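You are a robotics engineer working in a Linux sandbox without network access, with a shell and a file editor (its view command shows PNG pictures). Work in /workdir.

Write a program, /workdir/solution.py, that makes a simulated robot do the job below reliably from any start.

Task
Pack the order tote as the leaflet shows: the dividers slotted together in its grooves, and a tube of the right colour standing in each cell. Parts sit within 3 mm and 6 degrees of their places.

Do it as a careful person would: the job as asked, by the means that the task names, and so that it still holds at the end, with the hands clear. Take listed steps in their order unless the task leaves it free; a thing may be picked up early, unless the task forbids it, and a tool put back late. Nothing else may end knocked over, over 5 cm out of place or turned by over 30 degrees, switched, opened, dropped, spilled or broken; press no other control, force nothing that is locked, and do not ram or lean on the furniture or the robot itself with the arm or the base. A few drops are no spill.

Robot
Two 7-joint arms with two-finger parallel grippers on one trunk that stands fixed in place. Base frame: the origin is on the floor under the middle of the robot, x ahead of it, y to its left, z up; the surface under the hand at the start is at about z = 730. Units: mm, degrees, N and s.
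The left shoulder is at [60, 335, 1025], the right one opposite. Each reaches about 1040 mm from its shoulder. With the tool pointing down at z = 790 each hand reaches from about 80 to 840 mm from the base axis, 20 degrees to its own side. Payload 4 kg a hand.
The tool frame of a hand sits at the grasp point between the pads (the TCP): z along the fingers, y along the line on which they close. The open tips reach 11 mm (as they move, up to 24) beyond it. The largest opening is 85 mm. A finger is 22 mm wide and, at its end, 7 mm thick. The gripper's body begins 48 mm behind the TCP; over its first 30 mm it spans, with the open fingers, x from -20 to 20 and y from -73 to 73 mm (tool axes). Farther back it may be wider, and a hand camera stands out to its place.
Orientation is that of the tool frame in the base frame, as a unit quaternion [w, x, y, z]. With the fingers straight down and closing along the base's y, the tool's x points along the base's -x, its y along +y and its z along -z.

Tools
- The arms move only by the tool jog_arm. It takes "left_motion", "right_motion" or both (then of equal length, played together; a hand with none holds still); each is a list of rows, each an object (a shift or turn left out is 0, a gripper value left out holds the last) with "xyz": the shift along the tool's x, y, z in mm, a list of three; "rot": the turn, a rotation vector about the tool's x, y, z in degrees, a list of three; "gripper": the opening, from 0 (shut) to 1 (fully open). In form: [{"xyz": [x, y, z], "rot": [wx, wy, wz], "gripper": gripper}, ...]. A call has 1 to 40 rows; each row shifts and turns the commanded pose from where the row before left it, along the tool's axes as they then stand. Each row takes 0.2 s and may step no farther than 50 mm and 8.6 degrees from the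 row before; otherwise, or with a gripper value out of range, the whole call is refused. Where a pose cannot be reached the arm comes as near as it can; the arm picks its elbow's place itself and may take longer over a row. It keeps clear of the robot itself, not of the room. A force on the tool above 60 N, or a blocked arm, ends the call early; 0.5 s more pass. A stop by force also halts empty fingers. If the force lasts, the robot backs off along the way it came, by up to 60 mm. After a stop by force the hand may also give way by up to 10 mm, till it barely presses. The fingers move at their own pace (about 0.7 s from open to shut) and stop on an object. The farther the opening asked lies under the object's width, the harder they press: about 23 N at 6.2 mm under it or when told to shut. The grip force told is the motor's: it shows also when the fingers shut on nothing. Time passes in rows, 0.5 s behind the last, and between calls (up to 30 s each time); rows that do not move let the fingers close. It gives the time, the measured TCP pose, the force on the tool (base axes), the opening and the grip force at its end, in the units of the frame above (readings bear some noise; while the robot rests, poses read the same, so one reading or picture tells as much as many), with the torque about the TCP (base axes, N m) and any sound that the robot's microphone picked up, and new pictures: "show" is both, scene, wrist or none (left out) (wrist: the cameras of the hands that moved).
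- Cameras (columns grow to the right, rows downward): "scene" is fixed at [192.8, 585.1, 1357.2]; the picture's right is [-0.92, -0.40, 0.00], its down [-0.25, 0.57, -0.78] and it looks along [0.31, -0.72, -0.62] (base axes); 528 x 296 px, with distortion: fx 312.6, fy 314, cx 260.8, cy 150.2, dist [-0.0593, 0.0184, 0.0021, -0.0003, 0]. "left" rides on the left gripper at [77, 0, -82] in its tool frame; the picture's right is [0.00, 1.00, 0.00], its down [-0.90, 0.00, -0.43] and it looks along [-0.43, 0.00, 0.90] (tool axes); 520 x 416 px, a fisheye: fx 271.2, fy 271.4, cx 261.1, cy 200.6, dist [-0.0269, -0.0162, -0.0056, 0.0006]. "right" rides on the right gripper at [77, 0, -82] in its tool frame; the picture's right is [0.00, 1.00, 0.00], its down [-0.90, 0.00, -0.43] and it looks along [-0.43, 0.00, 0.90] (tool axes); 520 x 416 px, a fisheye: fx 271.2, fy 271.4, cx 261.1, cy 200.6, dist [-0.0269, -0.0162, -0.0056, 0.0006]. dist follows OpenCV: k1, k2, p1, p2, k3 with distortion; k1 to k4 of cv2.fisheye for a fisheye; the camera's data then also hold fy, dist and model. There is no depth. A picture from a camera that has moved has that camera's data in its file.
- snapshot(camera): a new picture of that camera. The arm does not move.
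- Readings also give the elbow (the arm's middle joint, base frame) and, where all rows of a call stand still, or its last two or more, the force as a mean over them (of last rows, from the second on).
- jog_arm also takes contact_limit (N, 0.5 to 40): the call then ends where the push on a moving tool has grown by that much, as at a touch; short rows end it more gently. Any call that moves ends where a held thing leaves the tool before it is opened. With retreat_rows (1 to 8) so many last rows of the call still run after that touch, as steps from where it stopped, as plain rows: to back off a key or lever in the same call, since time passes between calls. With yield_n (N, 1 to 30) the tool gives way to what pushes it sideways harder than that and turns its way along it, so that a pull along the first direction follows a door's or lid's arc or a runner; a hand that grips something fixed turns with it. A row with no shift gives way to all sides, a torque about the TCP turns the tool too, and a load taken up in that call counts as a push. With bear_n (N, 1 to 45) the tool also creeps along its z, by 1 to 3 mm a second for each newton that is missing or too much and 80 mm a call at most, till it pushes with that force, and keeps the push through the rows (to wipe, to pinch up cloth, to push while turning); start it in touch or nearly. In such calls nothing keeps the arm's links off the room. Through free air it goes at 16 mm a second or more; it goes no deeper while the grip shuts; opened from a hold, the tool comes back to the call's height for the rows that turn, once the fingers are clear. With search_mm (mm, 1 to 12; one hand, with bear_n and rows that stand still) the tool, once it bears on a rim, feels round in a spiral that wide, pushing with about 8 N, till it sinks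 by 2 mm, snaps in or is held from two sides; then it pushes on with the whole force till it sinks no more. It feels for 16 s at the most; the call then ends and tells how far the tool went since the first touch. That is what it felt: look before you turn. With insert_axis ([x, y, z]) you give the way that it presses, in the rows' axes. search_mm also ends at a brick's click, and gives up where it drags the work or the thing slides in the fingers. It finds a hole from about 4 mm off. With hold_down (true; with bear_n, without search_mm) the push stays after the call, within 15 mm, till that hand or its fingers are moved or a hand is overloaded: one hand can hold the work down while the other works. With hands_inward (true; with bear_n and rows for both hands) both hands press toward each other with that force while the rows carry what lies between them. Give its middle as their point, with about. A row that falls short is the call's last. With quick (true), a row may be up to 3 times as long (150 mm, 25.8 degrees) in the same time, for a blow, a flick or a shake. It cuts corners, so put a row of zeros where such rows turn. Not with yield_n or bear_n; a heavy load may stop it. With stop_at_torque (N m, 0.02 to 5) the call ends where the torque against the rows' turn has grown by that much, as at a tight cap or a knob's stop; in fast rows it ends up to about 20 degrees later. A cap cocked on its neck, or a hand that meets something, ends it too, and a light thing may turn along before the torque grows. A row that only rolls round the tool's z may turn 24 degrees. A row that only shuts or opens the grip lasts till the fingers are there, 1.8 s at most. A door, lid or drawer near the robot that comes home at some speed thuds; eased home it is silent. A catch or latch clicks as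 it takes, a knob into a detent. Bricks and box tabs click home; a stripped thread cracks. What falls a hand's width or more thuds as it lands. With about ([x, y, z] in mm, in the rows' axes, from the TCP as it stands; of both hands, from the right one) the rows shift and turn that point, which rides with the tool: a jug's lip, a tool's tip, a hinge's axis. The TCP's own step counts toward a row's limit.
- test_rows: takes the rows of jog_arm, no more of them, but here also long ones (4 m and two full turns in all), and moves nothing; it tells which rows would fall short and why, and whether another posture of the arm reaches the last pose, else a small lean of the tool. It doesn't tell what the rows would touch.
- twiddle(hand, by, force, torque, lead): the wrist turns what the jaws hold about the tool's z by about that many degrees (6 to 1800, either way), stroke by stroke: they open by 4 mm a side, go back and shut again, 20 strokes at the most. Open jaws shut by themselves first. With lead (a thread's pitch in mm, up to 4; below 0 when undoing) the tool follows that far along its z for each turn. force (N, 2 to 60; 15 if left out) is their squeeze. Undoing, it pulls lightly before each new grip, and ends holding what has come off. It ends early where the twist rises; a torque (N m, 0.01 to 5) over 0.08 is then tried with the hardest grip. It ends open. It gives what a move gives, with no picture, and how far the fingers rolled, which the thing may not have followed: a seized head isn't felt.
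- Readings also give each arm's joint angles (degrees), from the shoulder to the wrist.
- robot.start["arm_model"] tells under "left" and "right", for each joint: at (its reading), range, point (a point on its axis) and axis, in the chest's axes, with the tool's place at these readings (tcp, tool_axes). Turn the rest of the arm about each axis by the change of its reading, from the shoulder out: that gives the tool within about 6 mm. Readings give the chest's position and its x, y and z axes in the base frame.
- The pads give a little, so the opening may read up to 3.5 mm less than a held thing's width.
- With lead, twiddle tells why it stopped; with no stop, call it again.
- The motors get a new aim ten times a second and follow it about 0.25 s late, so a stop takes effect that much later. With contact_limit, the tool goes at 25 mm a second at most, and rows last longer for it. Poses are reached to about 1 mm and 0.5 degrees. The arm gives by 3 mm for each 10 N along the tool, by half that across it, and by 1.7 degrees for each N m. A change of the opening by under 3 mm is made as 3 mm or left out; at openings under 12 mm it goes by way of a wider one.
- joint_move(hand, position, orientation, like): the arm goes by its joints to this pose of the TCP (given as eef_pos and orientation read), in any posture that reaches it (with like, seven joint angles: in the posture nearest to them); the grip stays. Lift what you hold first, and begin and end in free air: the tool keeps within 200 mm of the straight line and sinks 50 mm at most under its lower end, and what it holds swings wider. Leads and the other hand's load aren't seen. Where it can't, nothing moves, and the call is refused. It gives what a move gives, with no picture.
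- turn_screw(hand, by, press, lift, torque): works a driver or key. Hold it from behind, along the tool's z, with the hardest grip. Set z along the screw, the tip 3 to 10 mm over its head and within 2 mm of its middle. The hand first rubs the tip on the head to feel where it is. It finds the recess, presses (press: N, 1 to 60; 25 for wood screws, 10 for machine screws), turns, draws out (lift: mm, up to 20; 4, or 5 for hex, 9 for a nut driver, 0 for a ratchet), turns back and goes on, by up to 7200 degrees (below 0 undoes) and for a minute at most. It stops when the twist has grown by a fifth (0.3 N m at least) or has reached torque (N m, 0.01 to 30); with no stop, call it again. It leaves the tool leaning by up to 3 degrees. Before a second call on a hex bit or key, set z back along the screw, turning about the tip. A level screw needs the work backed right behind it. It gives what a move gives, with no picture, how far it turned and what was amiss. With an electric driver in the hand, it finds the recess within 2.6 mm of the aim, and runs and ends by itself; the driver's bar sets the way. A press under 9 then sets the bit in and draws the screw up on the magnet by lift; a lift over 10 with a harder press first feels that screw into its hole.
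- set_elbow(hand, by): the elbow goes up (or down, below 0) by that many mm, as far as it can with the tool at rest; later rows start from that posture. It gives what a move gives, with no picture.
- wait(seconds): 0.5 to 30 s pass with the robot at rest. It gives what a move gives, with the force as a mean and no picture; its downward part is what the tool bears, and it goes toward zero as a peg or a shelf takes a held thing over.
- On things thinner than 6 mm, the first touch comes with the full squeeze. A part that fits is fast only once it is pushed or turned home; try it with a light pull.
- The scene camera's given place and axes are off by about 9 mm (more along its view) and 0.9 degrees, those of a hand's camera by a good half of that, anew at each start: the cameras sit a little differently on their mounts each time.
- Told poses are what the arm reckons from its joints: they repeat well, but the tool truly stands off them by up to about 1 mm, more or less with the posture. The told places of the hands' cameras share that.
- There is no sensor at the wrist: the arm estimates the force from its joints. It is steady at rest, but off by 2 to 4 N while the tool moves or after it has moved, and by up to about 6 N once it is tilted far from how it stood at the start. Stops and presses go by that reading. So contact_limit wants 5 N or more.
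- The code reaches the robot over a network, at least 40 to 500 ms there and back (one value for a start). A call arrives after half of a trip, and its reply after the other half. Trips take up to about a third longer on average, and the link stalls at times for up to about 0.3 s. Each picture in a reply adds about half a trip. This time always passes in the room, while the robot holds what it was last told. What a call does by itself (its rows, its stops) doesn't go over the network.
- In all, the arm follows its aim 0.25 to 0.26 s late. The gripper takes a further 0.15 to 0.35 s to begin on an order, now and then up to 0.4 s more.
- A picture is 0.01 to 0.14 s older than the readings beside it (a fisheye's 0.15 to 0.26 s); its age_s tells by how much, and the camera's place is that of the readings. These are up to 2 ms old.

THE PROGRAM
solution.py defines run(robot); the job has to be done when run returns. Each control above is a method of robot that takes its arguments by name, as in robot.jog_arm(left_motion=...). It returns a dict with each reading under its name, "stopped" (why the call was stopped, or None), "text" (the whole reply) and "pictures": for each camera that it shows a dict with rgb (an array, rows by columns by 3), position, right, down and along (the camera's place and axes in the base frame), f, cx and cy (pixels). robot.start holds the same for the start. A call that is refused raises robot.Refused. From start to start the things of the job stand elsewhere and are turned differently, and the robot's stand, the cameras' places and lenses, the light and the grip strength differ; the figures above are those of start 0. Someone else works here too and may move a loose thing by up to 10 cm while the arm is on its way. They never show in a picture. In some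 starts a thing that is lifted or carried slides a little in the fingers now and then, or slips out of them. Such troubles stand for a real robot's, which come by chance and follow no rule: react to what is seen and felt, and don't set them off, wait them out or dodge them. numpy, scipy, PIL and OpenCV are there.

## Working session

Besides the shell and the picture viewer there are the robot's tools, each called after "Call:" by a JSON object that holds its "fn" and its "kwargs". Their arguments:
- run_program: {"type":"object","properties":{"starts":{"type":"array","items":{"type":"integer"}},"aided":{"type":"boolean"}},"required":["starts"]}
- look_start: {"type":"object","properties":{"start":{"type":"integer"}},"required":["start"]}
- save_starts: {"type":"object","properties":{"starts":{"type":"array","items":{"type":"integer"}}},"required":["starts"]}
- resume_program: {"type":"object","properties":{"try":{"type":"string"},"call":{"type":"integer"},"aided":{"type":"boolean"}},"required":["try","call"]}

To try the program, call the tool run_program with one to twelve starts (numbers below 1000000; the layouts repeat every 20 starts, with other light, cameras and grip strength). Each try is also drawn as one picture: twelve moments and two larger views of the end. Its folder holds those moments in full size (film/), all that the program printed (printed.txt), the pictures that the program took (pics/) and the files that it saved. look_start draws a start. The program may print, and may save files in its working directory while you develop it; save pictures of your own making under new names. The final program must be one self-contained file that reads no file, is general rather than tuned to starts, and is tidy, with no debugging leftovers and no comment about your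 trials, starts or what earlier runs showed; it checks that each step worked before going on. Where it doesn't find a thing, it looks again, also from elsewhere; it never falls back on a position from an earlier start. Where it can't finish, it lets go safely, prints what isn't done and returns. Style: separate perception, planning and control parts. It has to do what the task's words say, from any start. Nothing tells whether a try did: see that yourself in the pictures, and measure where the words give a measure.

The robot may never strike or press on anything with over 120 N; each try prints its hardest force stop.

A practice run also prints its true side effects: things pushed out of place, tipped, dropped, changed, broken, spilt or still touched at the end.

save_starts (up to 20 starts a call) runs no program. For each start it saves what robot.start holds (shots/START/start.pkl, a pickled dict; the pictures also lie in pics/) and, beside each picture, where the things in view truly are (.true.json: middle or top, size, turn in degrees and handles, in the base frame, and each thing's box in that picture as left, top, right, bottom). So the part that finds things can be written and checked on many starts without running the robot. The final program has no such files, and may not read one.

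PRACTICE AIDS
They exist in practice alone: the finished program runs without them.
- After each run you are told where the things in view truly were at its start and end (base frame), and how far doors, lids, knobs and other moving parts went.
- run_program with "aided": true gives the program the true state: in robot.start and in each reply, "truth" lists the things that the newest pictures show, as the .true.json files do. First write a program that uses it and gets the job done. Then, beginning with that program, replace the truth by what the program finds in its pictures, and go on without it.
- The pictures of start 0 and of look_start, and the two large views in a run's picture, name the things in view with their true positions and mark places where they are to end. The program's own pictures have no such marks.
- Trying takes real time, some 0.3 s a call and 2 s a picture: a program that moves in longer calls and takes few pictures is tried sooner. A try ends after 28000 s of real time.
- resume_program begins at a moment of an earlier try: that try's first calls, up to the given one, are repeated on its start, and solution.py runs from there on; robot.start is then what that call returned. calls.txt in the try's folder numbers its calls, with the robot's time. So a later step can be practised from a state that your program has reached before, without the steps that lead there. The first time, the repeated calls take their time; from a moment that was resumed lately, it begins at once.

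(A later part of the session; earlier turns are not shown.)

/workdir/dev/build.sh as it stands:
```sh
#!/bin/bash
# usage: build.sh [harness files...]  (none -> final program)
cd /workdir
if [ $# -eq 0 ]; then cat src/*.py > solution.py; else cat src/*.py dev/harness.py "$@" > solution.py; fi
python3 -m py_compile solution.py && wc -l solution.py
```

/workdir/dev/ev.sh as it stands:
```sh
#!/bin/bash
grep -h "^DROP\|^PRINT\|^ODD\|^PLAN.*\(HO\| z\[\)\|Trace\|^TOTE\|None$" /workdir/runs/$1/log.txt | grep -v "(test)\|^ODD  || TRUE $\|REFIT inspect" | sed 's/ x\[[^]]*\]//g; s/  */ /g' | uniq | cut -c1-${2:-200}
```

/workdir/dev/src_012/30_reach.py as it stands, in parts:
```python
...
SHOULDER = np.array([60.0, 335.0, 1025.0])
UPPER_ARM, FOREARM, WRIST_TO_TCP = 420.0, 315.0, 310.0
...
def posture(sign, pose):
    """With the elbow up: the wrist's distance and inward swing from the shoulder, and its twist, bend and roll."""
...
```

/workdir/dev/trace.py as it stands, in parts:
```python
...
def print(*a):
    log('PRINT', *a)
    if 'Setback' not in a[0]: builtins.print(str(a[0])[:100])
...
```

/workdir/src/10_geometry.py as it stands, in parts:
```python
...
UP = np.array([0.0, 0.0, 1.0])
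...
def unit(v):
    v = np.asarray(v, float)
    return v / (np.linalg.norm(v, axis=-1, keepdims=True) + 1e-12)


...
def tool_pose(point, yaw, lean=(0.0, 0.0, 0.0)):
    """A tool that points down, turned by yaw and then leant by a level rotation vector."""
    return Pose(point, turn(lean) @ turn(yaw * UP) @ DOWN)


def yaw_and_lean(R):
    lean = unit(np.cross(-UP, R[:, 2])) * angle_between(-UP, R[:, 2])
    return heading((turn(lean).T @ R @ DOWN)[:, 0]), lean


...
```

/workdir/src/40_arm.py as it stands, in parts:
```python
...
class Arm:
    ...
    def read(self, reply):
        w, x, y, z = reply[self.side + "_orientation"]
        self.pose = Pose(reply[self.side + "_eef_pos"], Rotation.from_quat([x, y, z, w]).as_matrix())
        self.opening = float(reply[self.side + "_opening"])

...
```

Call:
{"fn": "run_program", "kwargs": {"starts": [301,302]}}

```text
start 301: the program ran to its end; ended at 554 s after 188 calls; force stops 0; side effects: none; picture: runs/014_start301/film.png
truly, at the start (base frame, mm): long divider middle [360.0, -275.0, 763.0], turned -90.0 degrees; long divider middle [495.0, -275.0, 763.0], turned -90.0 degrees; short divider middle [315.0, -275.0, 763.0], turned -90.0 degrees; short divider middle [405.0, -275.0, 763.0], turned -90.0 degrees; short divider middle [450.0, -275.0, 763.0], turned -90.0 degrees; red capped tube middle [648.0, 237.0, 768.0], turned -36.0 degrees; red capped tube middle [370.0, 276.0, 777.0], turned -55.0 degrees; blue capped tube middle [369.0, 138.0, 777.0], turned -34.0 degrees; green capped tube middle [369.0, 206.0, 777.0], turned -77.0 degrees; yellow capped tube middle [442.0, 139.0, 777.0], turned -70.0 degrees; red capped tube middle [440.0, 210.0, 777.0], turned -91.0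 degrees; blue capped tube middle [512.0, 140.0, 777.0], turned -108.0 degrees; blue capped tube middle [510.0, 209.0, 777.0], turned -73.0 degrees; yellow capped tube middle [300.0, 274.0, 777.0], turned -118.0 degrees; yellow capped tube middle [440.0, 274.0, 777.0], turned -69.0 degrees; red capped tube middle [299.0, 140.0, 777.0], turned -67.0 degrees
truly, at the end (base frame, mm): long divider middle [340.0, -276.0, 752.0], turned -90.0 degrees; long divider middle [461.0, -24.0, 767.0], turned -90.0 degrees; short divider middle [315.0, -275.0, 763.0], turned -90.0 degrees; short divider middle [404.0, -276.0, 770.0], turned -90.0 degrees; short divider middle [450.0, -275.0, 763.0], turned -90.0 degrees; red capped tube middle [648.0, 237.0, 768.0], turned -36.0 degrees; red capped tube middle [370.0, 276.0, 777.0], turned -55.0 degrees; blue capped tube middle [369.0, 138.0, 777.0], turned -34.0 degrees; green capped tube middle [369.0, 206.0, 777.0], turned -77.0 degrees; yellow capped tube middle [442.0, 139.0, 777.0], turned -70.0 degrees; red capped tube middle [440.0, 210.0, 777.0], turned -91.0 degrees; blue capped tube middle [512.0, 140.0, 777.0], turned -108.0 degrees; blue capped tube middle [510.0, 209.0, 777.0], turned -73.0 degrees; yellow capped tube middle [300.0, 274.0, 777.0], turned -118.0 degrees; yellow capped tube middle [440.0, 274.0, 777.0], turned -69.0 degrees; red capped tube middle [299.0, 140.0, 777.0], turned -67.0 degrees
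Setback: a long divider slipped out of the right hand.
Setback: a long divider does not show in the right hand.
Setback: a short divider does not stand where it was put.
Setback: there is no free way to [ 335. -205.  852.].
Setback: there is no free way to [ 335. -205.  852.].
Setback: there is no free way to [ 335. -205.  852.].
Setback: there is no free way to [ 335. -205.  852.].
Setback: there is no free way to [ 335. -205.  852.].
Setback: there is no free way to [ 335. -205.  852.].
Not finished: there is no free way to [ 335. -205.  852.]. Still to be packed: long divider, short divider, short divider, short divider, green tube, blue tube, red tube, red tube, blue tube, blue tube, red tube, yellow tube, green tube, red tube, yellow tube, yellow tube.

start 302: the program ran to its end; ended at 619 s after 250 calls; force stops 0; side effects: none; picture: runs/014_start302/film.png
truly, at the start (base frame, mm): long divider middle [410.0, -225.0, 763.0], turned -90.0 degrees; long divider middle [545.0, -225.0, 763.0], turned -90.0 degrees; short divider middle [365.0, -225.0, 763.0], turned -90.0 degrees; short divider middle [455.0, -225.0, 763.0], turned -90.0 degrees; short divider middle [500.0, -225.0, 763.0], turned -90.0 degrees; red capped tube middle [646.0, 288.0, 768.0], turned 111.0 degrees; red capped tube middle [420.0, 326.0, 777.0], turned -55.0 degrees; blue capped tube middle [419.0, 188.0, 777.0], turned -34.0 degrees; green capped tube middle [419.0, 256.0, 777.0], turned -77.0 degrees; yellow capped tube middle [492.0, 189.0, 777.0], turned -70.0 degrees; red capped tube middle [490.0, 260.0, 777.0], turned -91.0 degrees; blue capped tube middle [562.0, 190.0, 777.0], turned -108.0 degrees; blue capped tube middle [560.0, 259.0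, 777.0], turned -73.0 degrees; yellow capped tube middle [350.0, 324.0, 777.0], turned -118.0 degrees; yellow capped tube middle [490.0, 324.0, 777.0], turned -69.0 degrees; red capped tube middle [349.0, 190.0, 777.0], turned -67.0 degrees
truly, at the end (base frame, mm): long divider middle [469.0, 26.0, 767.0], turned -89.0 degrees; long divider middle [511.0, 26.0, 767.0], turned -89.0 degrees; short divider middle [491.0, -16.0, 767.0], turned 1.0 degrees; short divider middle [490.0, 26.0, 767.0], turned 1.0 degrees; short divider middle [489.0, 68.0, 767.0], turned 1.0 degrees; red capped tube middle [530.0, 90.0, 781.0], turned 81.0 degrees; red capped tube middle [448.0, 5.0, 781.0], turned -101.0 degrees; blue capped tube middle [491.0, -36.0, 781.0], turned -48.0 degrees; green capped tube middle [531.0, -37.0, 781.0], turned -106.0 degrees; yellow capped tube middle [489.0, 89.0, 781.0], turned -85.0 degrees; red capped tube middle [532.0, 48.0, 781.0], turned -107.0 degrees; blue capped tube middle [531.0, 6.0, 781.0], turned -123.0 degrees; blue capped tube middle [490.0, 5.0, 781.0], turned -101.0 degrees; yellow capped tube middle [446.0, 89.0, 781.0], turned -147.0 degrees; yellow capped tube middle [447.0, 47.0, 781.0], turned -100.0 degrees; red capped tube middle [490.0, 48.0, 781.0], turned -67.0 degrees
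Setback: a long divider is not where it was.
The tote is packed.
```

View /workdir/runs/014_start301/film.png

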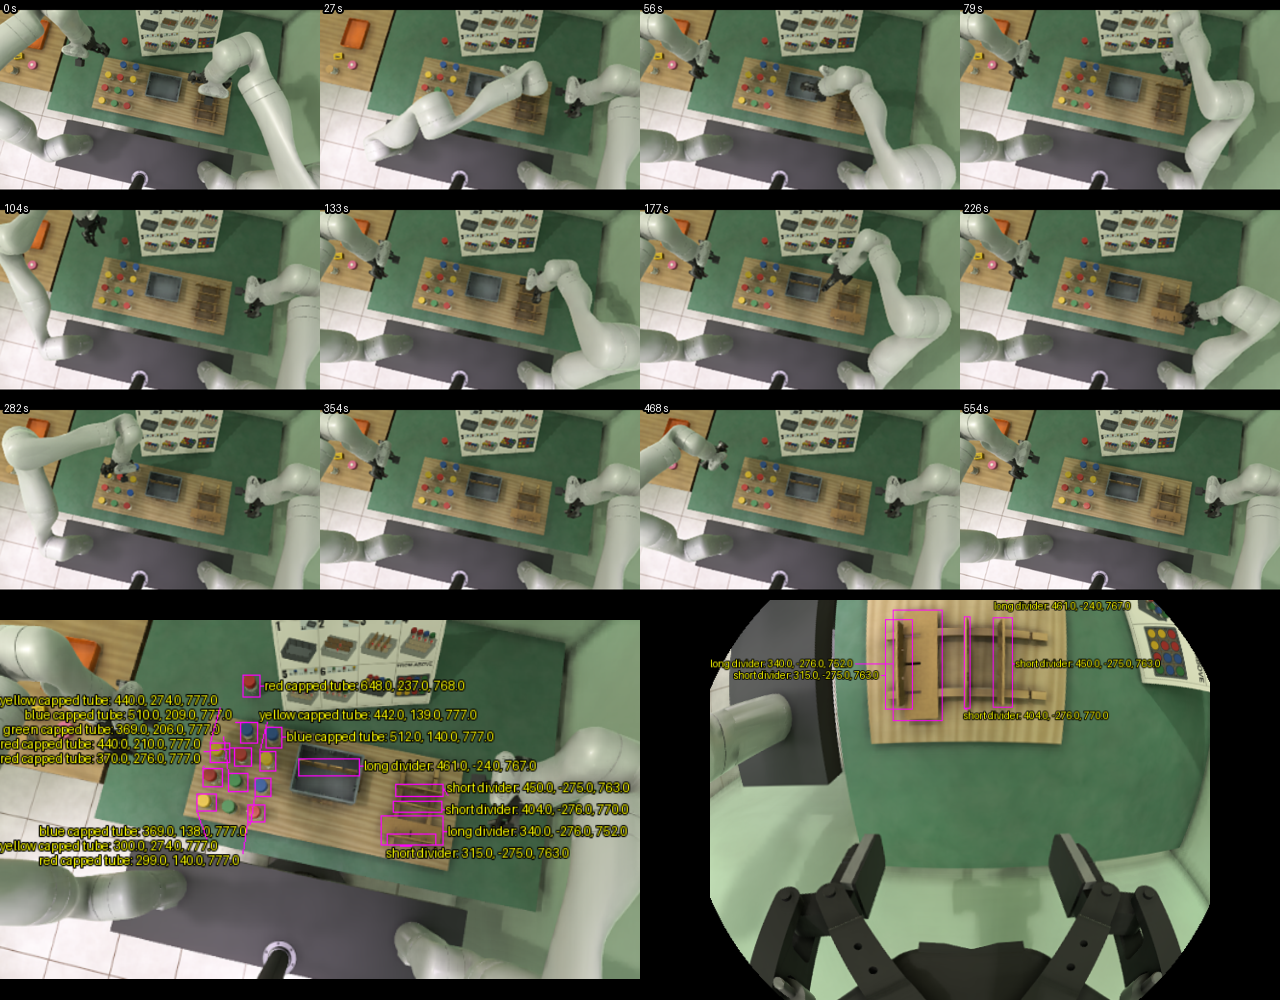

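```bash
cd /workdir && ls runs/014_start301 runs/014_start301/pics | head -30; wc -l runs/014_start301/calls.txt; sed -n '60,190p' runs/014_start301/calls.txt | cut -c1-150 | head -60
```

```text
runs/014_start301:
calls.txt
film
film.png
pics
printed.txt
solution.py

runs/014_start301/pics:
000_left.json
000_left.png
000_right.json
000_right.png
000_scene.json
000_scene.png
004_right.json
004_right.png
007_left.json
007_left.png
008_left.json
008_left.png
010_left.json
010_left.png
011_left.json
011_left.png
013_left.json
013_left.png
014_left.json
014_left.png
016_left.json
188 runs/014_start301/calls.txt
60 167.3 s jog_arm
61 169.8 s jog_arm
62 172.1 s jog_arm
63 174.4 s jog_arm
64 177.1 s jog_arm
65 182.3 s jog_arm
66 184.8 s jog_arm
67 186.8 s jog_arm
68 189.3 s jog_arm
69 198.2 s jog_arm
70 199.5 s jog_arm
71 200.4 s jog_arm
72 203.2 s jog_arm
73 204.9 s jog_arm
74 207.9 s jog_arm
75 212.5 s jog_arm
76 215.1 s jog_arm
77 216.6 s jog_arm
78 218.9 s jog_arm
79 223.5 s jog_arm
80 225.6 s jog_arm
81 226.8 s jog_arm
82 228.2 s jog_arm
83 232.3 s jog_arm
84 235.4 s jog_arm
85 237.7 s jog_arm
86 240.0 s jog_arm
87 245.8 s jog_arm
88 247.8 s jog_arm
89 250.3 s jog_arm
90 253.6 s jog_arm
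91 256.9 s jog_arm
92 261.5 s jog_arm
93 263.4 s jog_arm
94 266.5 s jog_arm
95 268.8 s jog_arm
96 273.4 s jog_arm
97 275.9 s jog_arm
98 279.0 s jog_arm
99 281.7 s jog_arm
100 286.5 s jog_arm
101 289.4 s jog_arm
102 293.5 s jog_arm
103 296.6 s jog_arm
104 300.6 s jog_arm
105 303.2 s jog_arm
106 305.8 s jog_arm
107 308.1 s jog_arm
108 312.7 s jog_arm
109 316.2 s jog_arm
110 318.1 s jog_arm
111 320.5 s jog_arm
112 325.9 s jog_arm
113 328.6 s jog_arm
114 332.7 s jog_arm
115 334.6 s jog_arm
116 339.1 s jog_arm
117 341.8 s jog_arm
118 344.1 s jog_arm
119 347.0 s jog_arm
```

```bash
cd /workdir
dev/build.sh dev/trace.py; cat dev/lab.py; cat dev/sb.sh
```

```text
1998 solution.py
import glob,pickle,sys,time,os,re
sys.path.insert(0,"/workdir/dev")
exec(''.join(open(f).read() for f in sorted(glob.glob('/workdir/src/*.py'))))
np.set_printoptions(suppress=True,precision=2,linewidth=200)
S9=[1,2,3,5,8,9,11,13,16,17,18,19]
def load(f): return pickle.load(open(f,'rb'))
def mkview(f,cam):
    p=load(f); v=View(p,p['tcp'],p['open'],cam,getattr(cam,'tote',None)); v.name=os.path.basename(f)[:-4]; v.truth=p.get('truth'); return v
def views(d,pat,cam): return [mkview(f,cam) for f in sorted(glob.glob(f'/workdir/runs/{d}/v*_{pat}.pkl'))]
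def canvas(v,sc=2,g=1.2): return cv2.resize(np.clip(v.rgb[:,:,::-1]*g,0,255).astype(np.uint8),None,fx=sc,fy=sc,interpolation=cv2.INTER_CUBIC)
def dots(im,uv,c,sc=2,r=1):
    for u in np.reshape(uv,(-1,2)): cv2.circle(im,tuple((np.clip((u+.5)*sc-.5,-9999,9999)*16).round().astype(int).tolist()),r*16,c,-1,cv2.LINE_AA,4)
def sheet(ims,cols,out='/workdir/viz/a.png'):
    ims=list(ims)
    while len(ims)%cols: ims.append(np.zeros_like(ims[0]))
    cv2.imwrite(out,np.vstack([np.hstack(ims[r:r+cols]) for r in range(0,len(ims),cols)]))
def cams(d,redo=False):
    f=f'/workdir/runs/{d}/cal.pk'
    if redo or not os.path.exists(f):
        out={}; T=None
        for side in 'rl':
            c=HandCamera(); vs=views(d,side+'_cal*',c)+views(d,side+'_over',c)[:1]+views(d,side+'_leaf',c)+views(d,side+'_first',c)
            if not vs: continue
            T=T or search_tote(vs[0],np.r_[vs[0].pose.p[:2],793.],200,[-4,0,4])[0]
            t=calibrate(c,vs,T); out[side]=(c.mount.p,c.mount.R,c.gain,t.p,t.R)
        pickle.dump(out,open(f,'wb'))
    r={}
    for side,(p,R,g,tp,tR) in load(f).items():
        c=HandCamera(); c.mount=Pose(p,R); c.gain=g; c.tote=Pose(tp,tR); r[side]=c
    return r
#!/bin/bash
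# usage: sb.sh rundir [before] [after]
grep -B${2:-6} -A${3:-1} "^PRINT Setback\|^PRINT Not\|^PRINT While\|Traceback" /workdir/runs/$1/log.txt | cut -c1-${4:-190}
```

Call:
{"fn": "run_program", "kwargs": {"starts": [301,302], "aided": true}}

```text
start 301: the program ran to its end; ended at 551 s after 248 calls; force stops 0; side effects: none; picture: runs/015_start301/film.png
truly, at the start (base frame, mm): long divider middle [360.0, -275.0, 763.0], turned -90.0 degrees; long divider middle [495.0, -275.0, 763.0], turned -90.0 degrees; short divider middle [315.0, -275.0, 763.0], turned -90.0 degrees; short divider middle [405.0, -275.0, 763.0], turned -90.0 degrees; short divider middle [450.0, -275.0, 763.0], turned -90.0 degrees; red capped tube middle [648.0, 237.0, 768.0], turned -36.0 degrees; red capped tube middle [370.0, 276.0, 777.0], turned -55.0 degrees; blue capped tube middle [369.0, 138.0, 777.0], turned -34.0 degrees; green capped tube middle [369.0, 206.0, 777.0], turned -77.0 degrees; yellow capped tube middle [442.0, 139.0, 777.0], turned -70.0 degrees; red capped tube middle [440.0, 210.0, 777.0], turned -91.0 degrees; blue capped tube middle [512.0, 140.0, 777.0], turned -108.0 degrees; blue capped tube middle [510.0, 209.0, 777.0], turned -73.0 degrees; yellow capped tube middle [300.0, 274.0, 777.0], turned -118.0 degrees; yellow capped tube middle [440.0, 274.0, 777.0], turned -69.0 degrees; red capped tube middle [299.0, 140.0, 777.0], turned -67.0 degrees
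truly, at the end (base frame, mm): long divider middle [419.0, -25.0, 767.0], turned -90.0 degrees; long divider middle [461.0, -24.0, 767.0], turned -90.0 degrees; short divider middle [440.0, -66.0, 767.0], turned 0.0 degrees; short divider middle [440.0, -24.0, 767.0], turned 0.0 degrees; short divider middle [440.0, 18.0, 767.0], turned 0.0 degrees; red capped tube middle [440.0, -4.0, 781.0], turned -65.0 degrees; red capped tube middle [399.0, -46.0, 781.0], turned -101.0 degrees; blue capped tube middle [440.0, -88.0, 781.0], turned -48.0 degrees; green capped tube middle [484.0, -87.0, 781.0], turned -107.0 degrees; yellow capped tube middle [440.0, 38.0, 781.0], turned -85.0 degrees; red capped tube middle [482.0, -4.0, 781.0], turned -106.0 degrees; blue capped tube middle [483.0, -45.0, 781.0], turned -123.0 degrees; blue capped tube middle [441.0, -46.0, 781.0], turned -103.0 degrees; yellow capped tube middle [399.0, 38.0, 781.0], turned -147.0 degrees; yellow capped tube middle [399.0, -3.0, 781.0], turned -99.0 degrees; red capped tube middle [483.0, 40.0, 781.0], turned -65.0 degrees
The tote is packed.

start 302: the program ran to its end; ended at 1961 s after 664 calls; force stops 0; side effects: tote green on the floor; picture: runs/015_start302/film.png
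truly, at the start (base frame, mm): long divider middle [410.0, -225.0, 763.0], turned -90.0 degrees; long divider middle [545.0, -225.0, 763.0], turned -90.0 degrees; short divider middle [365.0, -225.0, 763.0], turned -90.0 degrees; short divider middle [455.0, -225.0, 763.0], turned -90.0 degrees; short divider middle [500.0, -225.0, 763.0], turned -90.0 degrees; red capped tube middle [646.0, 288.0, 768.0], turned 111.0 degrees; red capped tube middle [420.0, 326.0, 777.0], turned -55.0 degrees; blue capped tube middle [419.0, 188.0, 777.0], turned -34.0 degrees; green capped tube middle [419.0, 256.0, 777.0], turned -77.0 degrees; yellow capped tube middle [492.0, 189.0, 777.0], turned -70.0 degrees; red capped tube middle [490.0, 260.0, 777.0], turned -91.0 degrees; blue capped tube middle [562.0, 190.0, 777.0], turned -108.0 degrees; blue capped tube middle [560.0, 259.0, 777.0], turned -73.0 degrees; yellow capped tube middle [350.0, 324.0, 777.0], turned -118.0 degrees; yellow capped tube middle [490.0, 324.0, 777.0], turned -69.0 degrees; red capped tube middle [349.0, 190.0, 777.0], turned -67.0 degrees
truly, at the end (base frame, mm): long divider middle [470.0, 26.0, 767.0], turned -90.0 degrees; long divider middle [512.0, 26.0, 767.0], turned -90.0 degrees; short divider middle [491.0, -16.0, 767.0], turned 0.0 degrees; short divider middle [490.0, 26.0, 767.0], turned 0.0 degrees; short divider middle [491.0, 68.0, 767.0], turned 0.0 degrees; red capped tube middle [533.0, 89.0, 781.0], turned 95.0 degrees; red capped tube middle [420.0, 326.0, 777.0], turned -55.0 degrees; blue capped tube middle [490.0, -36.0, 781.0], turned -50.0 degrees; green capped tube middle [532.0, -37.0, 781.0], turned -107.0 degrees; yellow capped tube middle [491.0, 89.0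, 781.0], turned -86.0 degrees; red capped tube middle [532.0, 46.0, 781.0], turned -107.0 degrees; blue capped tube middle [532.0, 5.0, 781.0], turned -124.0 degrees; blue capped tube middle [490.0, 6.0, 781.0], turned -104.0 degrees; yellow capped tube middle [350.0, 324.0, 777.0], turned -118.0 degrees; yellow capped tube middle [490.0, 324.0, 777.0], turned -69.0 degrees; red capped tube middle [490.0, 47.0, 781.0], turned -67.0 degrees
Not finished: stopped in row 8 (right hand): the arm was blocked (forearm on something outside); the
```

```bash
cd /workdir && dev/ev.sh 015_start302 170 | head -30; dev/sb.sh 015_start302 8 2 170 | head -40
```

```text
ODD long[ 546.7 -224.7 760.1] z[-0.08, -0.01, 1.0] m0.69 || TRUE 
PLAN -1 long[ 546.7 -224.7 760.1] z[-0.08, -0.01, 1.0] m0.69 -> long [21. 0. -2.] open 25 grip [0. 0. 4.] 
PRINT Setback: a green tube slipped out of the left hand.
ODD red[415.3 325.1 777. ] m0.60 || TRUE 
TOTE inspect [490. 26.5 793. ]
PRINT Setback: no green tube can be taken.
TOTE inspect [487.3 27.2 793. ]
PRINT Setback: no green tube can be taken.
TOTE inspect [487.1 27.2 793. ]
TOTE inspect [490.1 26.4 793. ]
PRINT Setback: no green tube can be taken.
TOTE inspect [487.5 27.2 793. ]
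PRINT Setback: no green tube can be taken.
TOTE inspect [487.5 27.2 793. ]
PRINT Setback: stopped in row 11 (right hand): the arm was blocked (upper arm on something outside); the commanded pose is now the measured one.
TOTE inspect [490.5 26.5 793. ]
PRINT Setback: stopped in row 10 (right hand): the arm was blocked (forearm on something outside); the commanded pose is now the measured one.
PRINT Setback: stopped in row 8 (right hand): the arm was blocked; the commanded pose is now the measured one.
PRINT Setback: stopped in row 8 (right hand): the arm was blocked (forearm on something outside); the commanded pose is now the measured one.
PRINT Not finished: stopped in row 8 (right hand): the arm was blocked (forearm on something outside); the commanded pose is now the measured one. Still to be packed: gre
PLAN 1 green[317.  259.1 777. ] m0.73 -> green [-42. -63.  26.] open 51 grip [0. 0. 4.] 
  #192 l t472 [316.9 258.9 903.4] y60  o50.8 F [ 2. -2.  0.] J [-20  10 -39 129   9  44  94] E [ 124  360 1440] PIC pick 
REFIT pick green[317.  259.1 777. ] m0.73 => [1.6 1.4 0. ] m0.96
  #193 l t474 [318.8 260.1 904.3] y60  o50.8 F [ 1. -1.  0.] J [-20  10 -39 128   9  44  95] E [ 124  361 1440]  
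  #194 l t475 [318.6 260.7 851.2] y60  o50.8 F [-1. -1.  0.] J [-14  18 -34 134  19  32  84] E [ 185  367 1425]  
  #195 l t478 [319.  260.5 818.9] y60  o50.8 F [-2. -2.  3.] J [ -8  24 -28 136  26  25  78] E [ 223  358 1412]  
  #196 l t480 [318.8 260.5 818.9] y60  o33.2 F [-2. -2.  3.] J [ -8  24 -28 136  26  25  78] E [ 223  358 1412]  
  #197 l t481 [317.7 260.  915.3] y60  o0.0 F [ 0. -0.  0.] J [-22   8 -41 128   8  46  96] E [ 111  359 1442] PIC seat STOP  row 4 (left hand): the held thing left the t
PRINT Setback: a green tube slipped out of the left hand.
INSPECT [488.  27. 793.]
  #198 l t484 [571.  139.2 888.9] y60 [-18.  18.   0.] o84.8 F [-2. -1.  1.] J [ -7  56 -37  62   8  80  98] E [ 402  376 1266] PIC inspect 
--
SCENE filled 13 missing ['green'] loose 3
INSPECT [492. 447. 793.]
  #292 l t786 [502.1 563.  912.8] y120 [-18.  18.   0.] o84.8 F [-1. -1.  0.] J [-40  53 -22  57   8  96  82] E [ 311  550 1281] PIC inspect 
  #293 l t789 [380.2 530.5 889.2] y150 [-17. -18.   0.] o84.8 F [-0. -2.  1.] J [-75  27 -31 116 -17  42  90] E [ 103  514 1401] PIC inspect 
  #294 l t793 [428.7 461.5 925.8] y90 [ 8. -9.  0.] o84.8 F [-1. -2. -1.] J [-40  16 -30 117  22  41  86] E [ 141  406 1431] PIC inspect 
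  #295 l t795 [554.6 461.2 926.2] y90 [ 9.  9. -0.] o84.8 F [-1. -0.  1.] J [-23  41 -26  74  26  78  83] E [ 312  442 1343] PIC inspect 
ODD  || TRUE 
SCENE filled 13 missing ['green'] loose 3
PRINT Setback: no green tube can be taken.
INSPECT [490.  26. 793.]
  #296 l t799 [536.9 149.3 897. ] y90 [-18.  17.   0.] o84.8 F [0. 2. 2.] J [ -9  50 -36  72   5  76  69] E [ 375  385 1298] PIC inspect 
--
SCENE filled 13 missing ['green'] loose 3
INSPECT [493. 447. 793.]
  #390 l t1097 [502.3 562.3 912.2] y120 [-18.  17.   0.] o84.8 F [-1.  0.  3.] J [-40  53 -22  57   8  96  82] E [ 310  551 1281] PIC inspect 
  #391 l t1100 [381.2 531.2 888.9] y150 [-17. -18.   0.] o84.8 F [ 2. -0.  0.] J [-74  27 -30 116 -17  43  90] E [ 106  512 1401] PIC inspect 
  #392 l t1104 [429.5 461.  926.9] y90 [ 9. -9.  0.] o84.8 F [-1.  1. -1.] J [-40  15 -30 117  22  40  86] E [ 140  404 1431] PIC inspect 
  #393 l t1106 [555.9 460.2 925.7] y90 [ 9.  9. -0.] o84.8 F [-3. -2.  1.] J [-22  41 -25  74  26  78  84] E [ 313  440 1343] PIC inspect 
ODD  || TRUE 
SCENE filled 13 missing ['green'] loose 3
PRINT Setback: no green tube can be taken.
INSPECT [490.  27. 793.]
  #394 l t1109 [534.8 150.6 896. ] y90 [-18.  18.   0.] o84.8 F [-1. -0.  0.] J [ -9  50 -37  72   6  76  69] E [ 376  389 1296] PIC inspect 
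--
SCENE filled 13 missing ['green'] loose 3
INSPECT [492. 447. 793.]
  #488 l t1406 [501.3 563.5 912.1] y120 [-18.  18.   0.] o84.8 F [-1. -1. -1.] J [-40  53 -22  56   8  97  82] E [ 312  551 1280] PIC inspect 
  #489 l t1409 [381.4 531.2 889.3] y150 [-18. -18.   0.] o84.8 F [-0. -2.  1.] J [-74  27 -30 115 -18  43  90] E [ 105  514 1401] PIC inspect 
```

View /workdir/runs/015_start302/film.png

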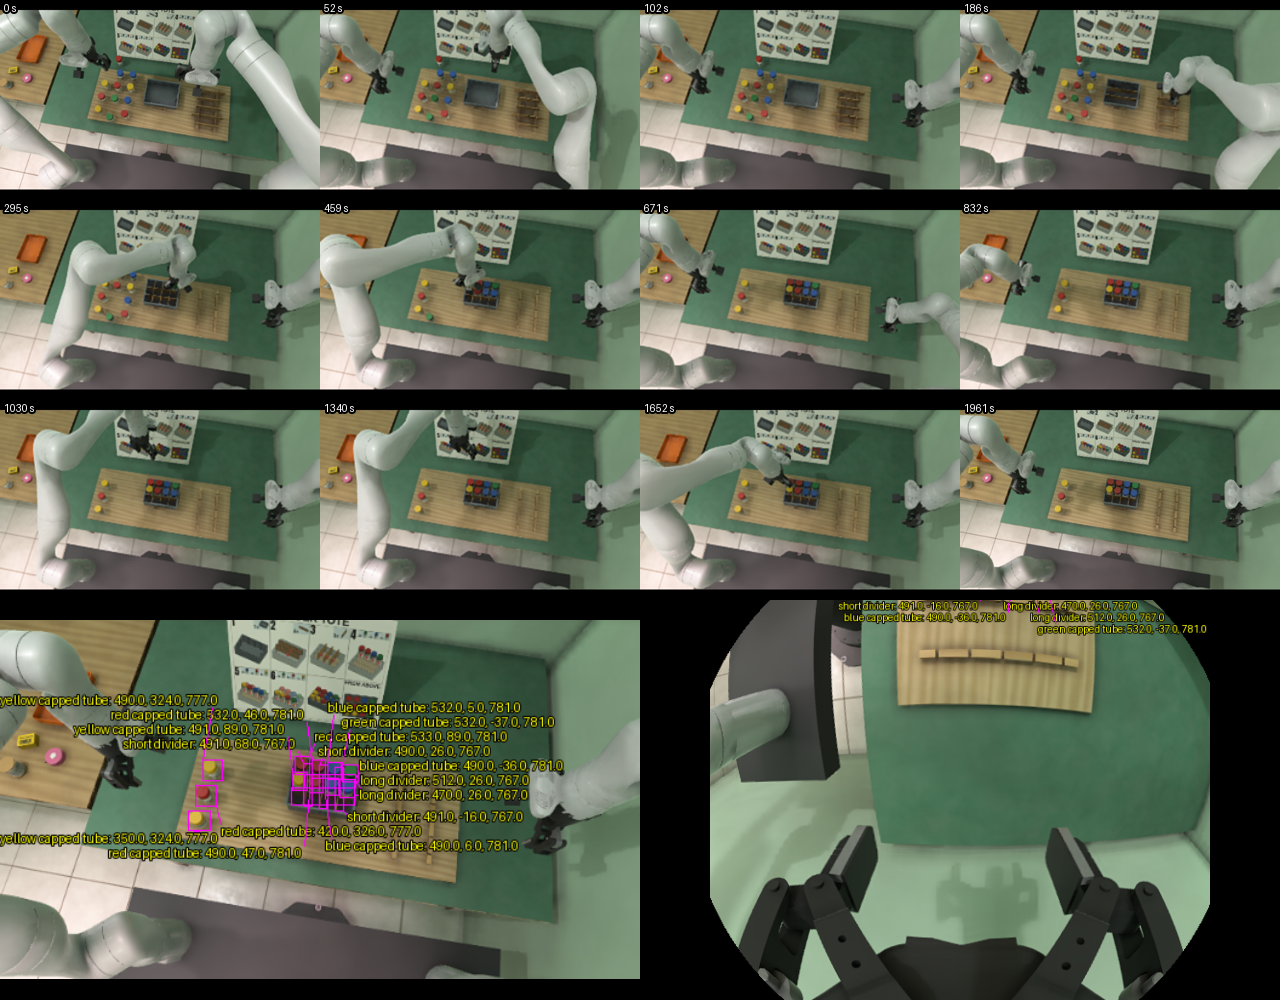

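```bash
cd /workdir && cat > dev/t_elbow.py <<'E'
exec(open('/workdir/dev/lab.py').read())
def parse(d):
    out=[]
    for l in open(f'/workdir/runs/{d}/log.txt'):
        m=re.match(r'\s+#(\d+) ([lr]) (\w+ )?t(\d+) \[(.*?)\] y(-?\d+) (\[.*?\])?\s*o(\S+) F \[(.*?)\] J \[(.*?)\] E \[(.*?)\](.*)',l)
        if m:
            f=lambda s: np.array(s.strip('[]').split(),float)
            out.append(dict(n=int(m[1]),sign=1 if m[2]=='l' else -1,pose=tool_pose(f(m[5]),float(m[6]),f(m[7]) if m[7] else np.zeros(3)),J=f(m[10]),E=f(m[11]),rest=m[12]))
    return out
def swivel(sign,pose,E):
    S=SHOULDER*[1,sign,1]; W=pose.p-WRIST_TO_TCP*pose.R[:,2]; a=unit(W-S)
    up=unit(UP-a*a[2]); out=np.cross(up,a)*sign; e=E-S
    return np.degrees(np.arctan2(e@out,e@up))
if __name__=='__main__':
    for d in sys.argv[1:]:
        L=parse(d)
        for sign in (1,-1):
            s=np.array([swivel(sign,c['pose'],c['E']) for c in L if c['sign']==sign][1:]); Ey=np.array([c['E'][1] for c in L if c['sign']==sign])
            print(d,sign,'swivel pct',np.percentile(s,[0,5,50,95,100]).round(),'Ey',(sign*Ey).max(), end=' | ')
        print()
        for i,c in enumerate(L):
            if 'blocked' in c['rest'] or 'above 60' in c['rest']:
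                for k in L[max(0,i-2):i+1]: print('     ',k['n'],k['sign'],k['pose'].p.round(),np.round(yaw_and_lean(k['pose'].R)[0]),yaw_and_lean(k['pose'].R)[1].round(),'J',k['J'],'E',k['E'],'sw %.0f'%swivel(k['sign'],k['pose'],k['E']),np.round(posture(k['sign'],k['pose'])),k['rest'][-60:])
E
python3 dev/t_elbow.py 012_start101 012_start102 012_start108 012_start119 015_start301 015_start302 013_start200 013_start211 | cut -c1-230
```

```text
Traceback (most recent call last):
  File "/workdir/dev/t_elbow.py", line 19, in <module>
    print(d,sign,'swivel pct',np.percentile(s,[0,5,50,95,100]).round(),'Ey',(sign*Ey).max(), end=' | ')
                              ~~~~~~~~~~~~~^^^^^^^^^^^^^^^^^^^
IndexError: index -1 is out of bounds for axis 0 with size 0
```

```bash
cd /workdir && python3 dev/t_elbow.py 015_start301 015_start302 013_start200 013_start202 013_start208 013_start211 013_start213 013_start218 | cut -c1-230
```

```text
015_start301 1 swivel pct [-12.   6.  22.  29.  30.] Ey 456.0 | 015_start301 -1 swivel pct [-21. -17.   3.  20.  22.] Ey 418.0 | 
015_start302 1 swivel pct [-16.   7.  18.  30.  41.] Ey 557.0 | 015_start302 -1 swivel pct [-24.  -8.   6.  30.  46.] Ey 570.0 | 
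      640 -1 [ 459. -366.  930.] -60.0 [-9. -9.  0.] J [-38.  23. -52. 113.  37.  50.  86.] E [ 181. -433. 1415.] sw 21 [ 407.    3.  -14.   43. -108.]  PIC inspect 
      641 -1 [ 372. -447.  890.] -150.0 [ 18. -18.   0.] J [-84.  26. -52. 127.  -9.  32.  73.] E [  73. -509. 1405.] sw 22 [ 332.  -43.   40.   42. -106.]  PIC inspect 
      642 -1 [ 496. -478.  900.] -104.0 [17.  9. -0.] J [-50.  48. -45.  80.  17.  77.  83.] E [ 252. -570. 1312.] sw 34 [ 562.  -26.   12.   76. -106.] : the arm was blocked (upper arm on something outside); the 
      647 -1 [ 557. -493.  924.] -90.0 [-9.  9.  0.] J [-31.  45. -37.  72.  34.  81.  81.] E [ 310. -486. 1325.] sw 28 [592. -11. -11.  74. -98.]  PIC inspect 
      648 -1 [ 432. -491.  926.] -90.0 [-9. -9.  0.] J [-55.  20. -46. 115.  31.  44.  81.] E [ 136. -452. 1420.] sw 17 [ 398.  -18.   -9.   39. -102.]  PIC inspect 
      649 -1 [ 404. -516.  904.] -131.0 [ 11. -15.   0.] J [-78.  27. -48. 115.   4.  39.  80.] E [  91. -516. 1401.] sw 22 [ 397.  -42.   27.   44. -110.] : the arm was blocked (forearm on something outside); the co
      654 -1 [ 398. -491.  930.] -150.0 [-9.  9.  0.] J [-34.  22. -22. 105.  21.  63.  30.] E [ 189. -423. 1414.] sw 10 [452. -16. -13.  61. -39.]  PIC inspect 
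      655 -1 [ 292. -508.  913.] -120.0 [ 0. -0.  0.] J [-69.  12. -36. 124.  10.  47.  86.] E [  84. -410. 1437.] sw 9 [351. -37.   0.  46. -97.]  PIC inspect 
      656 -1 [ 286. -538.  905.] -153.0 [ 10. -10.   0.] J [-81.  16. -30. 122.  -8.  46.  85.] E [  71. -443. 1430.] sw 10 [358. -56.  19.  48. -96.]  the arm was blocked; the commanded pose is now the measured
      661 -1 [ 283. -513.  932.] -150.0 [-9.  9.  0.] J [-45.  10. -21. 122.  19.  55.  43.] E [ 106. -385. 1439.] sw 5 [367. -26. -15.  54. -46.]  PIC inspect 
      662 -1 [ 174. -529.  912.] -120.0 [ 0. -0.  0.] J [-91.   2. -31. 134.   2.  44. 119.] E [  54. -341. 1445.] sw 1 [ 299.  -60.    0.   45. -120.]  PIC inspect 
      663 -1 [ 171. -538.  907.] -151.0 [ 9. -9.  0.] J [-102.    9.  -29.  130.   -9.   49.  109.] E [  41. -391. 1441.] sw 6 [ 318.  -76.   14.   50. -115.]  the arm was blocked (forearm on something outside); the com
013_start200 1 swivel pct [-15.  -2.  23.  40.  43.] Ey 523.0 | 013_start200 -1 swivel pct [-26. -21.   1.  12.  17.] Ey 429.0 | 
013_start202 1 swivel pct [-18.   3.  17.  27.  27.] Ey 453.0 | 013_start202 -1 swivel pct [-24.  -8.  24.  82.  97.] Ey 581.0 | 
      174 -1 [486.  49. 814.] 2.0 [  1. -52.   0.] J [ 53.  51. -17. 112. 105.  58.  26.] E [ 261.  -76. 1293.] sw 14 [ 421.   64. -100.   46.  -26.]   
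      175 -1 [487.  50. 869.] 2.0 [  1. -52.   0.] J [ 52.  43. -18. 112.  98.  56.  35.] E [ 242. -108. 1332.] sw 13 [423.  64. -93.  45. -36.]   
      176 -1 [427.  19. 949.] 80.0 [72. -1.  0.] J [-35.  73. -76. 120. 156.  -7. 100.] E [ 383. -568. 1151.] sw 69 [369.   9.  94.  70.  28.] : the arm was blocked (upper arm on something outside); the 
      191 -1 [ 317. -104.  911.] -60.0 [ 9. -9.  0.] J [-19.  41. -92. 127.  59.  57.  16.] E [ 313. -432. 1345.] sw 51 [335.  41.   2.  31. -80.]  PIC inspect 
      192 -1 [388. -98. 897.] -90.0 [18. 18. -0.] J [-24.  62. -84. 101.  40.  69.  23.] E [ 394. -489. 1225.] sw 68 [470.  19.  26.  62. -86.]  PIC inspect 
      193 -1 [ 393. -274.  985.] -89.0 [ 7.  6. -0.] J [-50.  46. -94. 104.  37.  82.  40.] E [ 243. -564. 1323.] sw 59 [452.   4.   8.  68. -91.]  the arm was blocked (upper arm on something outside); the c
      224 -1 [ 428. -112.  903.] -90.0 [ 9. -9.  0.] J [-21.  62. -97. 114.  72.  77.  -5.] E [ 401. -472. 1228.] sw 75 [407.  29.   6.  34. -66.]  PIC inspect 
      225 -1 [501. -90. 911.] -120.0 [18. 18. -0.] J [-16.  74. -93.  75.  51.  90.  -2.] E [ 443. -454. 1149.] sw 84 [580.  16.  23.  76. -53.]  PIC inspect 
      226 -1 [ 434. -259.  987.] -101.0 [ 7.  6. -0.] J [ -39.   63. -107.   97.   52.   98.   13.] E [ 341. -574. 1222.] sw 85 [488.   5.   8.  70. -77.]  the arm was blocked (upper arm on something outside); the c
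      231 -1 [ 459. -262.  931.] -120.0 [-9.  9.  0.] J [-26.  60. -89.  93.  56. 100.  -6.] E [ 378. -501. 1241.] sw 70 [508.  15.  -7.  70. -42.]  PIC inspect 
      232 -1 [ 371. -272.  925.] -90.0 [-9. -9.  0.] J [ -35.   55. -105.  124.   62.   90.   -2.] E [ 332. -538. 1270.] sw 71 [350.  23. -17.  44. -55.]  PIC inspect 
      233 -1 [ 362. -296.  920.] -97.0 [-5. -9.  0.] J [ -44.   57. -108.  128.   62.   87.   -4.] E [ 302. -581. 1261.] sw 74 [330.  15. -11.  39. -60.]  the arm was blocked (upper arm on something outside); the c
      238 -1 [ 387. -299.  930.] -120.0 [-9.  9.  0.] J [-37.  59. -96. 108.  53.  97. -12.] E [ 339. -553. 1249.] sw 72 [437.  13.  -8.  64. -43.]  PIC inspect 
      239 -1 [ 337. -299.  930.] -60.0 [-9. -9.  0.] J [ -38.   59. -114.  130.   59.   97.   23.] E [ 335. -561. 1245.] sw 81 [321.  20. -17.  44. -88.]  PIC inspect 
      240 -1 [ 332. -303.  929.] -63.0 [-8. -8.  0.] J [ -40.   59. -114.  130.   58.   96.   22.] E [ 326. -569. 1246.] sw 81 [318.  18. -15.  44. -88.]  the arm was blocked (upper arm on something outside); the c
      245 -1 [ 355. -307.  930.] -120.0 [-9.  9.  0.] J [-39.  58. -99. 113.  51.  96. -15.] E [ 325. -563. 1254.] sw 72 [409.  13.  -8.  62. -43.]  PIC inspect 
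      246 -1 [ 344. -286.  952.] -30.0 [-18. -18.   0.] J [ -28.   50. -109.  131.   60.   98.   44.] E [ 335. -489. 1301.] sw 67 [315.  37. -34.  49. -90.]  PIC inspect 
      247 -1 [ 317. -325.  940.] -48.0 [-12. -12.   0.] J [ -44.   52. -116.  134.   57.   93.   35.] E [ 288. -568. 1287.] sw 73 [296.  21. -23.  44. -95.]  the arm was blocked (upper arm on something outside); the c
      252 -1 [ 341. -328.  930.] -120.0 [-9.  9.  0.] J [-46.  51. -96. 116.  48.  89.  -8.] E [ 278. -569. 1294.] sw 63 [393.   9.  -8.  61. -46.]  PIC inspect 
      253 -1 [ 321. -300.  930.] -30.0 [-9. -9.  0.] J [ -37.   60. -117.  132.   57.   98.   50.] E [ 337. -560. 1243.] sw 82 [ 309.   22.  -17.   44. -117.]  PIC inspect 
      254 -1 [ 313. -304.  929.] -35.0 [-8. -9.  0.] J [ -40.   59. -117.  133.   56.   95.   45.] E [ 325. -569. 1249.] sw 82 [ 300.   20.  -16.   43. -114.]  the arm was blocked (forearm on something outside); the com
      259 -1 [ 376. -318.  927.] -90.0 [-9.  9.  0.] J [-40.  59. -98. 110.  53.  97.  18.] E [ 327. -569. 1246.] sw 73 [423.  10.  -8.  62. -75.]  PIC inspect 
      260 -1 [ 325. -287.  952.] -30.0 [-18. -18.   0.] J [ -27.   48. -111.  133.   58.   97.   41.] E [ 330. -483. 1309.] sw 65 [303.  40. -34.  50. -88.]  PIC inspect 
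      261 -1 [ 296. -327.  939.] -49.0 [-12. -12.   0.] J [ -44.   51. -120.  137.   54.   93.   32.] E [ 282. -568. 1292.] sw 73 [282.  23. -23.  45. -93.]  the arm was blocked (upper arm on something outside); the c
      260 -1 [ 325. -287.  952.] -30.0 [-18. -18.   0.] J [ -27.   48. -111.  133.   58.   97.   41.] E [ 330. -483. 1309.] sw 65 [303.  40. -34.  50. -88.]  PIC inspect 
      261 -1 [ 296. -327.  939.] -49.0 [-12. -12.   0.] J [ -44.   51. -120.  137.   54.   93.   32.] E [ 282. -568. 1292.] sw 73 [282.  23. -23.  45. -93.]  the arm was blocked (upper arm on something outside); the c
      262 -1 [ 307. -320.  949.] -52.0 [-11. -11.   0.] J [ -45.   51. -119.  134.   54.   93.   32.] E [ 280. -569. 1293.] sw 73 [301.  21. -20.  47. -94.]  the arm was blocked (upper arm on something outside); the c
013_start208 1 swivel pct [-22. -12.   3.  13.  15.] Ey 407.0 | 013_start208 -1 swivel pct [-24. -18.   2.  19.  31.] Ey 609.0 | 
      311 -1 [ 346. -505.  918.] -120.0 [-9. -9.  0.] J [-20.   6.   9. 129.   4.  33.  86.] E [ 102. -351. 1443.] sw -1 [331. -27.  -7.  33. -82.]  PIC inspect 
      312 -1 [ 322. -549.  897.] 180.0 [ 18. -18.   0.] J [-48.  21.  18. 119. -37.  56.  90.] E [ 160. -448. 1416.] sw -6 [382. -61.  31.  52. -84.]  PIC inspect 
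      313 -1 [ 372. -549.  911.] -167.0 [15. -6.  0.] J [-35.  24.  16. 106. -24.  61.  78.] E [ 199. -434. 1408.] sw -7 [446. -46.  17.  58. -70.]  the arm was blocked (forearm on something outside); the com
      318 -1 [ 397. -552.  930.] -120.0 [-9.  9.  0.] J [-21.  23.   6. 102.  11.  60.  80.] E [ 214. -393. 1411.] sw -2 [469. -24. -14.  61. -76.]  PIC inspect 
      319 -1 [ 260. -541.  912.] -120.0 [ 0. -0.  0.] J [-42.   9.   6. 126.  -2.  46. 109.] E [ 105. -377. 1441.] sw -1 [ 348.  -46.    0.   46. -106.]  PIC inspect 
      320 -1 [ 257. -575.  904.] -167.0 [ 14. -14.   0.] J [-56.  18.  17. 120. -28.  56. 104.] E [ 130. -443. 1424.] sw -5 [378. -69.  23.  53. -97.] : the arm was blocked (hand on something outside); the comma
      327 -1 [ 281. -578.  930.] -120.0 [-9.  9.  0.] J [-32.  13.   6. 117.  14.  53.  89.] E [ 138. -385. 1435.] sw -1 [391. -36. -16.  53. -86.]  PIC inspect 
      328 -1 [ 143. -565.  913.] -120.0 [ 0. -0.  0.] J [-66.   4.   6. 132.   0.  45. 132.] E [  66. -357. 1445.] sw 0 [ 315.  -70.    0.   45. -130.]  PIC inspect 
      329 -1 [ 143. -592.  906.] -156.0 [ 11. -11.   0.] J [-75.  14.  14. 123. -18.  55. 123.] E [  82. -432. 1432.] sw -3 [ 364.  -86.   14.   55. -119.]  the arm was blocked (hand on something outside); the comman
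013_start211 1 swivel pct [-19.   5.  15.  31.  84.] Ey 490.0 | 013_start211 -1 swivel pct [-48. -33.  14.  52.  58.] Ey 523.0 | 
      324 -1 [498.  12. 823.] -29.0 [ 0. -0.  0.] J [  8.  64. -66.  79.  59.  74.  74.] E [ 434. -286. 1212.] sw 58 [ 569.   38.    0.   54. -113.]   
      325 -1 [498.  12. 908.] -29.0 [ 0. -0.  0.] J [  8.  58. -71.  73.  54.  83.  78.] E [ 413. -289. 1250.] sw 58 [ 591.   38.    0.   66. -113.]  PIC put 
      326 -1 [ 411. -332. 1016.] -83.0 [ 0. -0.  0.] J [-58.  32. -88. 102.  33.  79.  60.] E [ 167. -523. 1383.] sw 43 [462.   0.   0.  69. -97.] : the arm was blocked; the commanded pose is now the measure
      331 -1 [ 407. -307.  931.] -150.0 [-9.  9.  0.] J [-27.  31. -54. 104.  30.  72.  -9.] E [ 244. -433. 1389.] sw 28 [453.  11.  -8.  65. -15.]  PIC inspect 
      332 -1 [ 348. -346.  926.] -90.0 [-9. -9.  0.] J [-63.  19. -84. 130.  41.  51.  42.] E [ 111. -452. 1424.] sw 23 [317.   9. -16.  40. -69.]  PIC inspect 
      333 -1 [ 328. -410.  912.] -106.0 [ 0. -9.  0.] J [-90.  26. -90. 133.  38.  44.  50.] E [  48. -505. 1407.] sw 32 [302. -19.   5.  36. -97.]  the arm was blocked (upper arm on something outside); the c
      338 -1 [ 325. -385.  929.] -150.0 [-9.  9.  0.] J [-47.  19. -57. 119.  26.  63.   6.] E [ 144. -432. 1424.] sw 19 [375.  -0. -11.  58. -24.]  PIC inspect 
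      339 -1 [ 288. -399.  976.] -60.0 [-9. -9.  0.] J [-104.   28. -123.  131.   39.   64.   82.] E [  -3. -513. 1399.] sw 36 [ 311.   -5.  -11.   51. -119.]  PIC inspect 
      340 -1 [ 277. -413.  970.] -71.0 [-7. -9.  0.] J [-114.   29. -124.  133.   37.   61.   78.] E [ -33. -505. 1396.] sw 36 [ 304.  -13.   -6.   49. -119.]  the arm was blocked (upper arm on something outside); the c
      345 -1 [ 273. -388.  930.] -150.0 [-9.  9.  0.] J [-117.  -19.  -95.  127.   -9.   57.   58.] E [ 114. -196. 1420.] sw -27 [333.  -1. -11.  57. -24.]  PIC inspect 
      346 -1 [ 273. -381.  998.] -30.0 [-18. -18.   0.] J [-31. -26. -27. 137.   6.  48. 150.] E [-104. -239. 1401.] sw -29 [ 283.   22.  -28.   57. -114.]  PIC inspect 
      347 -1 [ 148. -467.  945.] -169.0 [ 15. -18.   0.] J [-63.  -2.  28. 136. -18.  64. 112.] E [  48. -319. 1445.] sw 2 [ 294.  -92.   19.   64. -114.] : the arm was blocked; the commanded pose is now the measure
013_start213 1 swivel pct [-12.   4.  19.  31.  36.] Ey 483.0 | 013_start213 -1 swivel pct [-22.   1.  12.  33.  34.] Ey 437.0 | 
013_start218 1 swivel pct [-30. -21.   3.  15.  16.] Ey 367.0 | 013_start218 -1 swivel pct [-31. -18.   3.  20.  32.] Ey 531.0 | 
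      380 -1 [ 648. -586.  911.] -120.0 [ 0. -0.  0.] J [-20.  52.  12.  49. -10.  79.  88.] E [ 373. -447. 1280.] sw -8 [669. -23.   0.  78. -83.]  PIC inspect 
      381 -1 [ 512. -598.  919.] -120.0 [-9. -9.  0.] J [-19.  28.  15.  96.  -6.  45.  95.] E [ 250. -400. 1394.] sw -7 [498. -28.  -5.  44. -85.]  PIC inspect 
      382 -1 [ 504. -666.  894.] -146.0 [ 15. -17.   0.] J [-46.  41.   7.  80. -30.  63. 100.] E [ 250. -531. 1342.] sw -4 [564. -49.  26.  62. -96.]  the arm was blocked (forearm on something outside); the com
      387 -1 [ 568. -680.  924.] -90.0 [-9.  9.  0.] J [-25.  51.   9.  52.   5.  82. 121.] E [ 353. -474. 1291.] sw -6 [ 662.  -28.  -12.   82. -116.]  PIC inspect 
      388 -1 [ 403. -669.  920.] -120.0 [-9. -9.  0.] J [-37.  23.  10. 104.  -6.  40. 110.] E [ 189. -435. 1411.] sw -4 [ 455.  -44.   -0.   40. -104.]  PIC inspect 
      389 -1 [ 401. -691.  904.] -137.0 [  8. -14.   0.] J [-52.  32.   7.  93. -24.  57. 114.] E [ 194. -511. 1380.] sw -3 [ 511.  -56.   20.   56. -110.]  the arm was blocked (forearm on something outside); the com
      394 -1 [ 464. -704.  927.] -90.0 [-9.  9.  0.] J [-34.  39.   5.  73.  10.  70. 123.] E [ 279. -482. 1350.] sw -2 [ 591.  -35.  -13.   70. -120.]  PIC inspect 
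      395 -1 [ 301. -695.  919.] -120.0 [-9. -9.  0.] J [-54.  18.   6. 112.  -8.  38. 126.] E [ 133. -440. 1424.] sw -1 [ 416.  -58.    5.   37. -122.]  PIC inspect 
      396 -1 [ 303. -709.  909.] -135.0 [  6. -14.   0.] J [-65.  27.   4. 100. -21.  55. 127.] E [ 137. -506. 1399.] sw -1 [ 476.  -68.   19.   54. -124.]  the arm was blocked (forearm on something outside); the com
```

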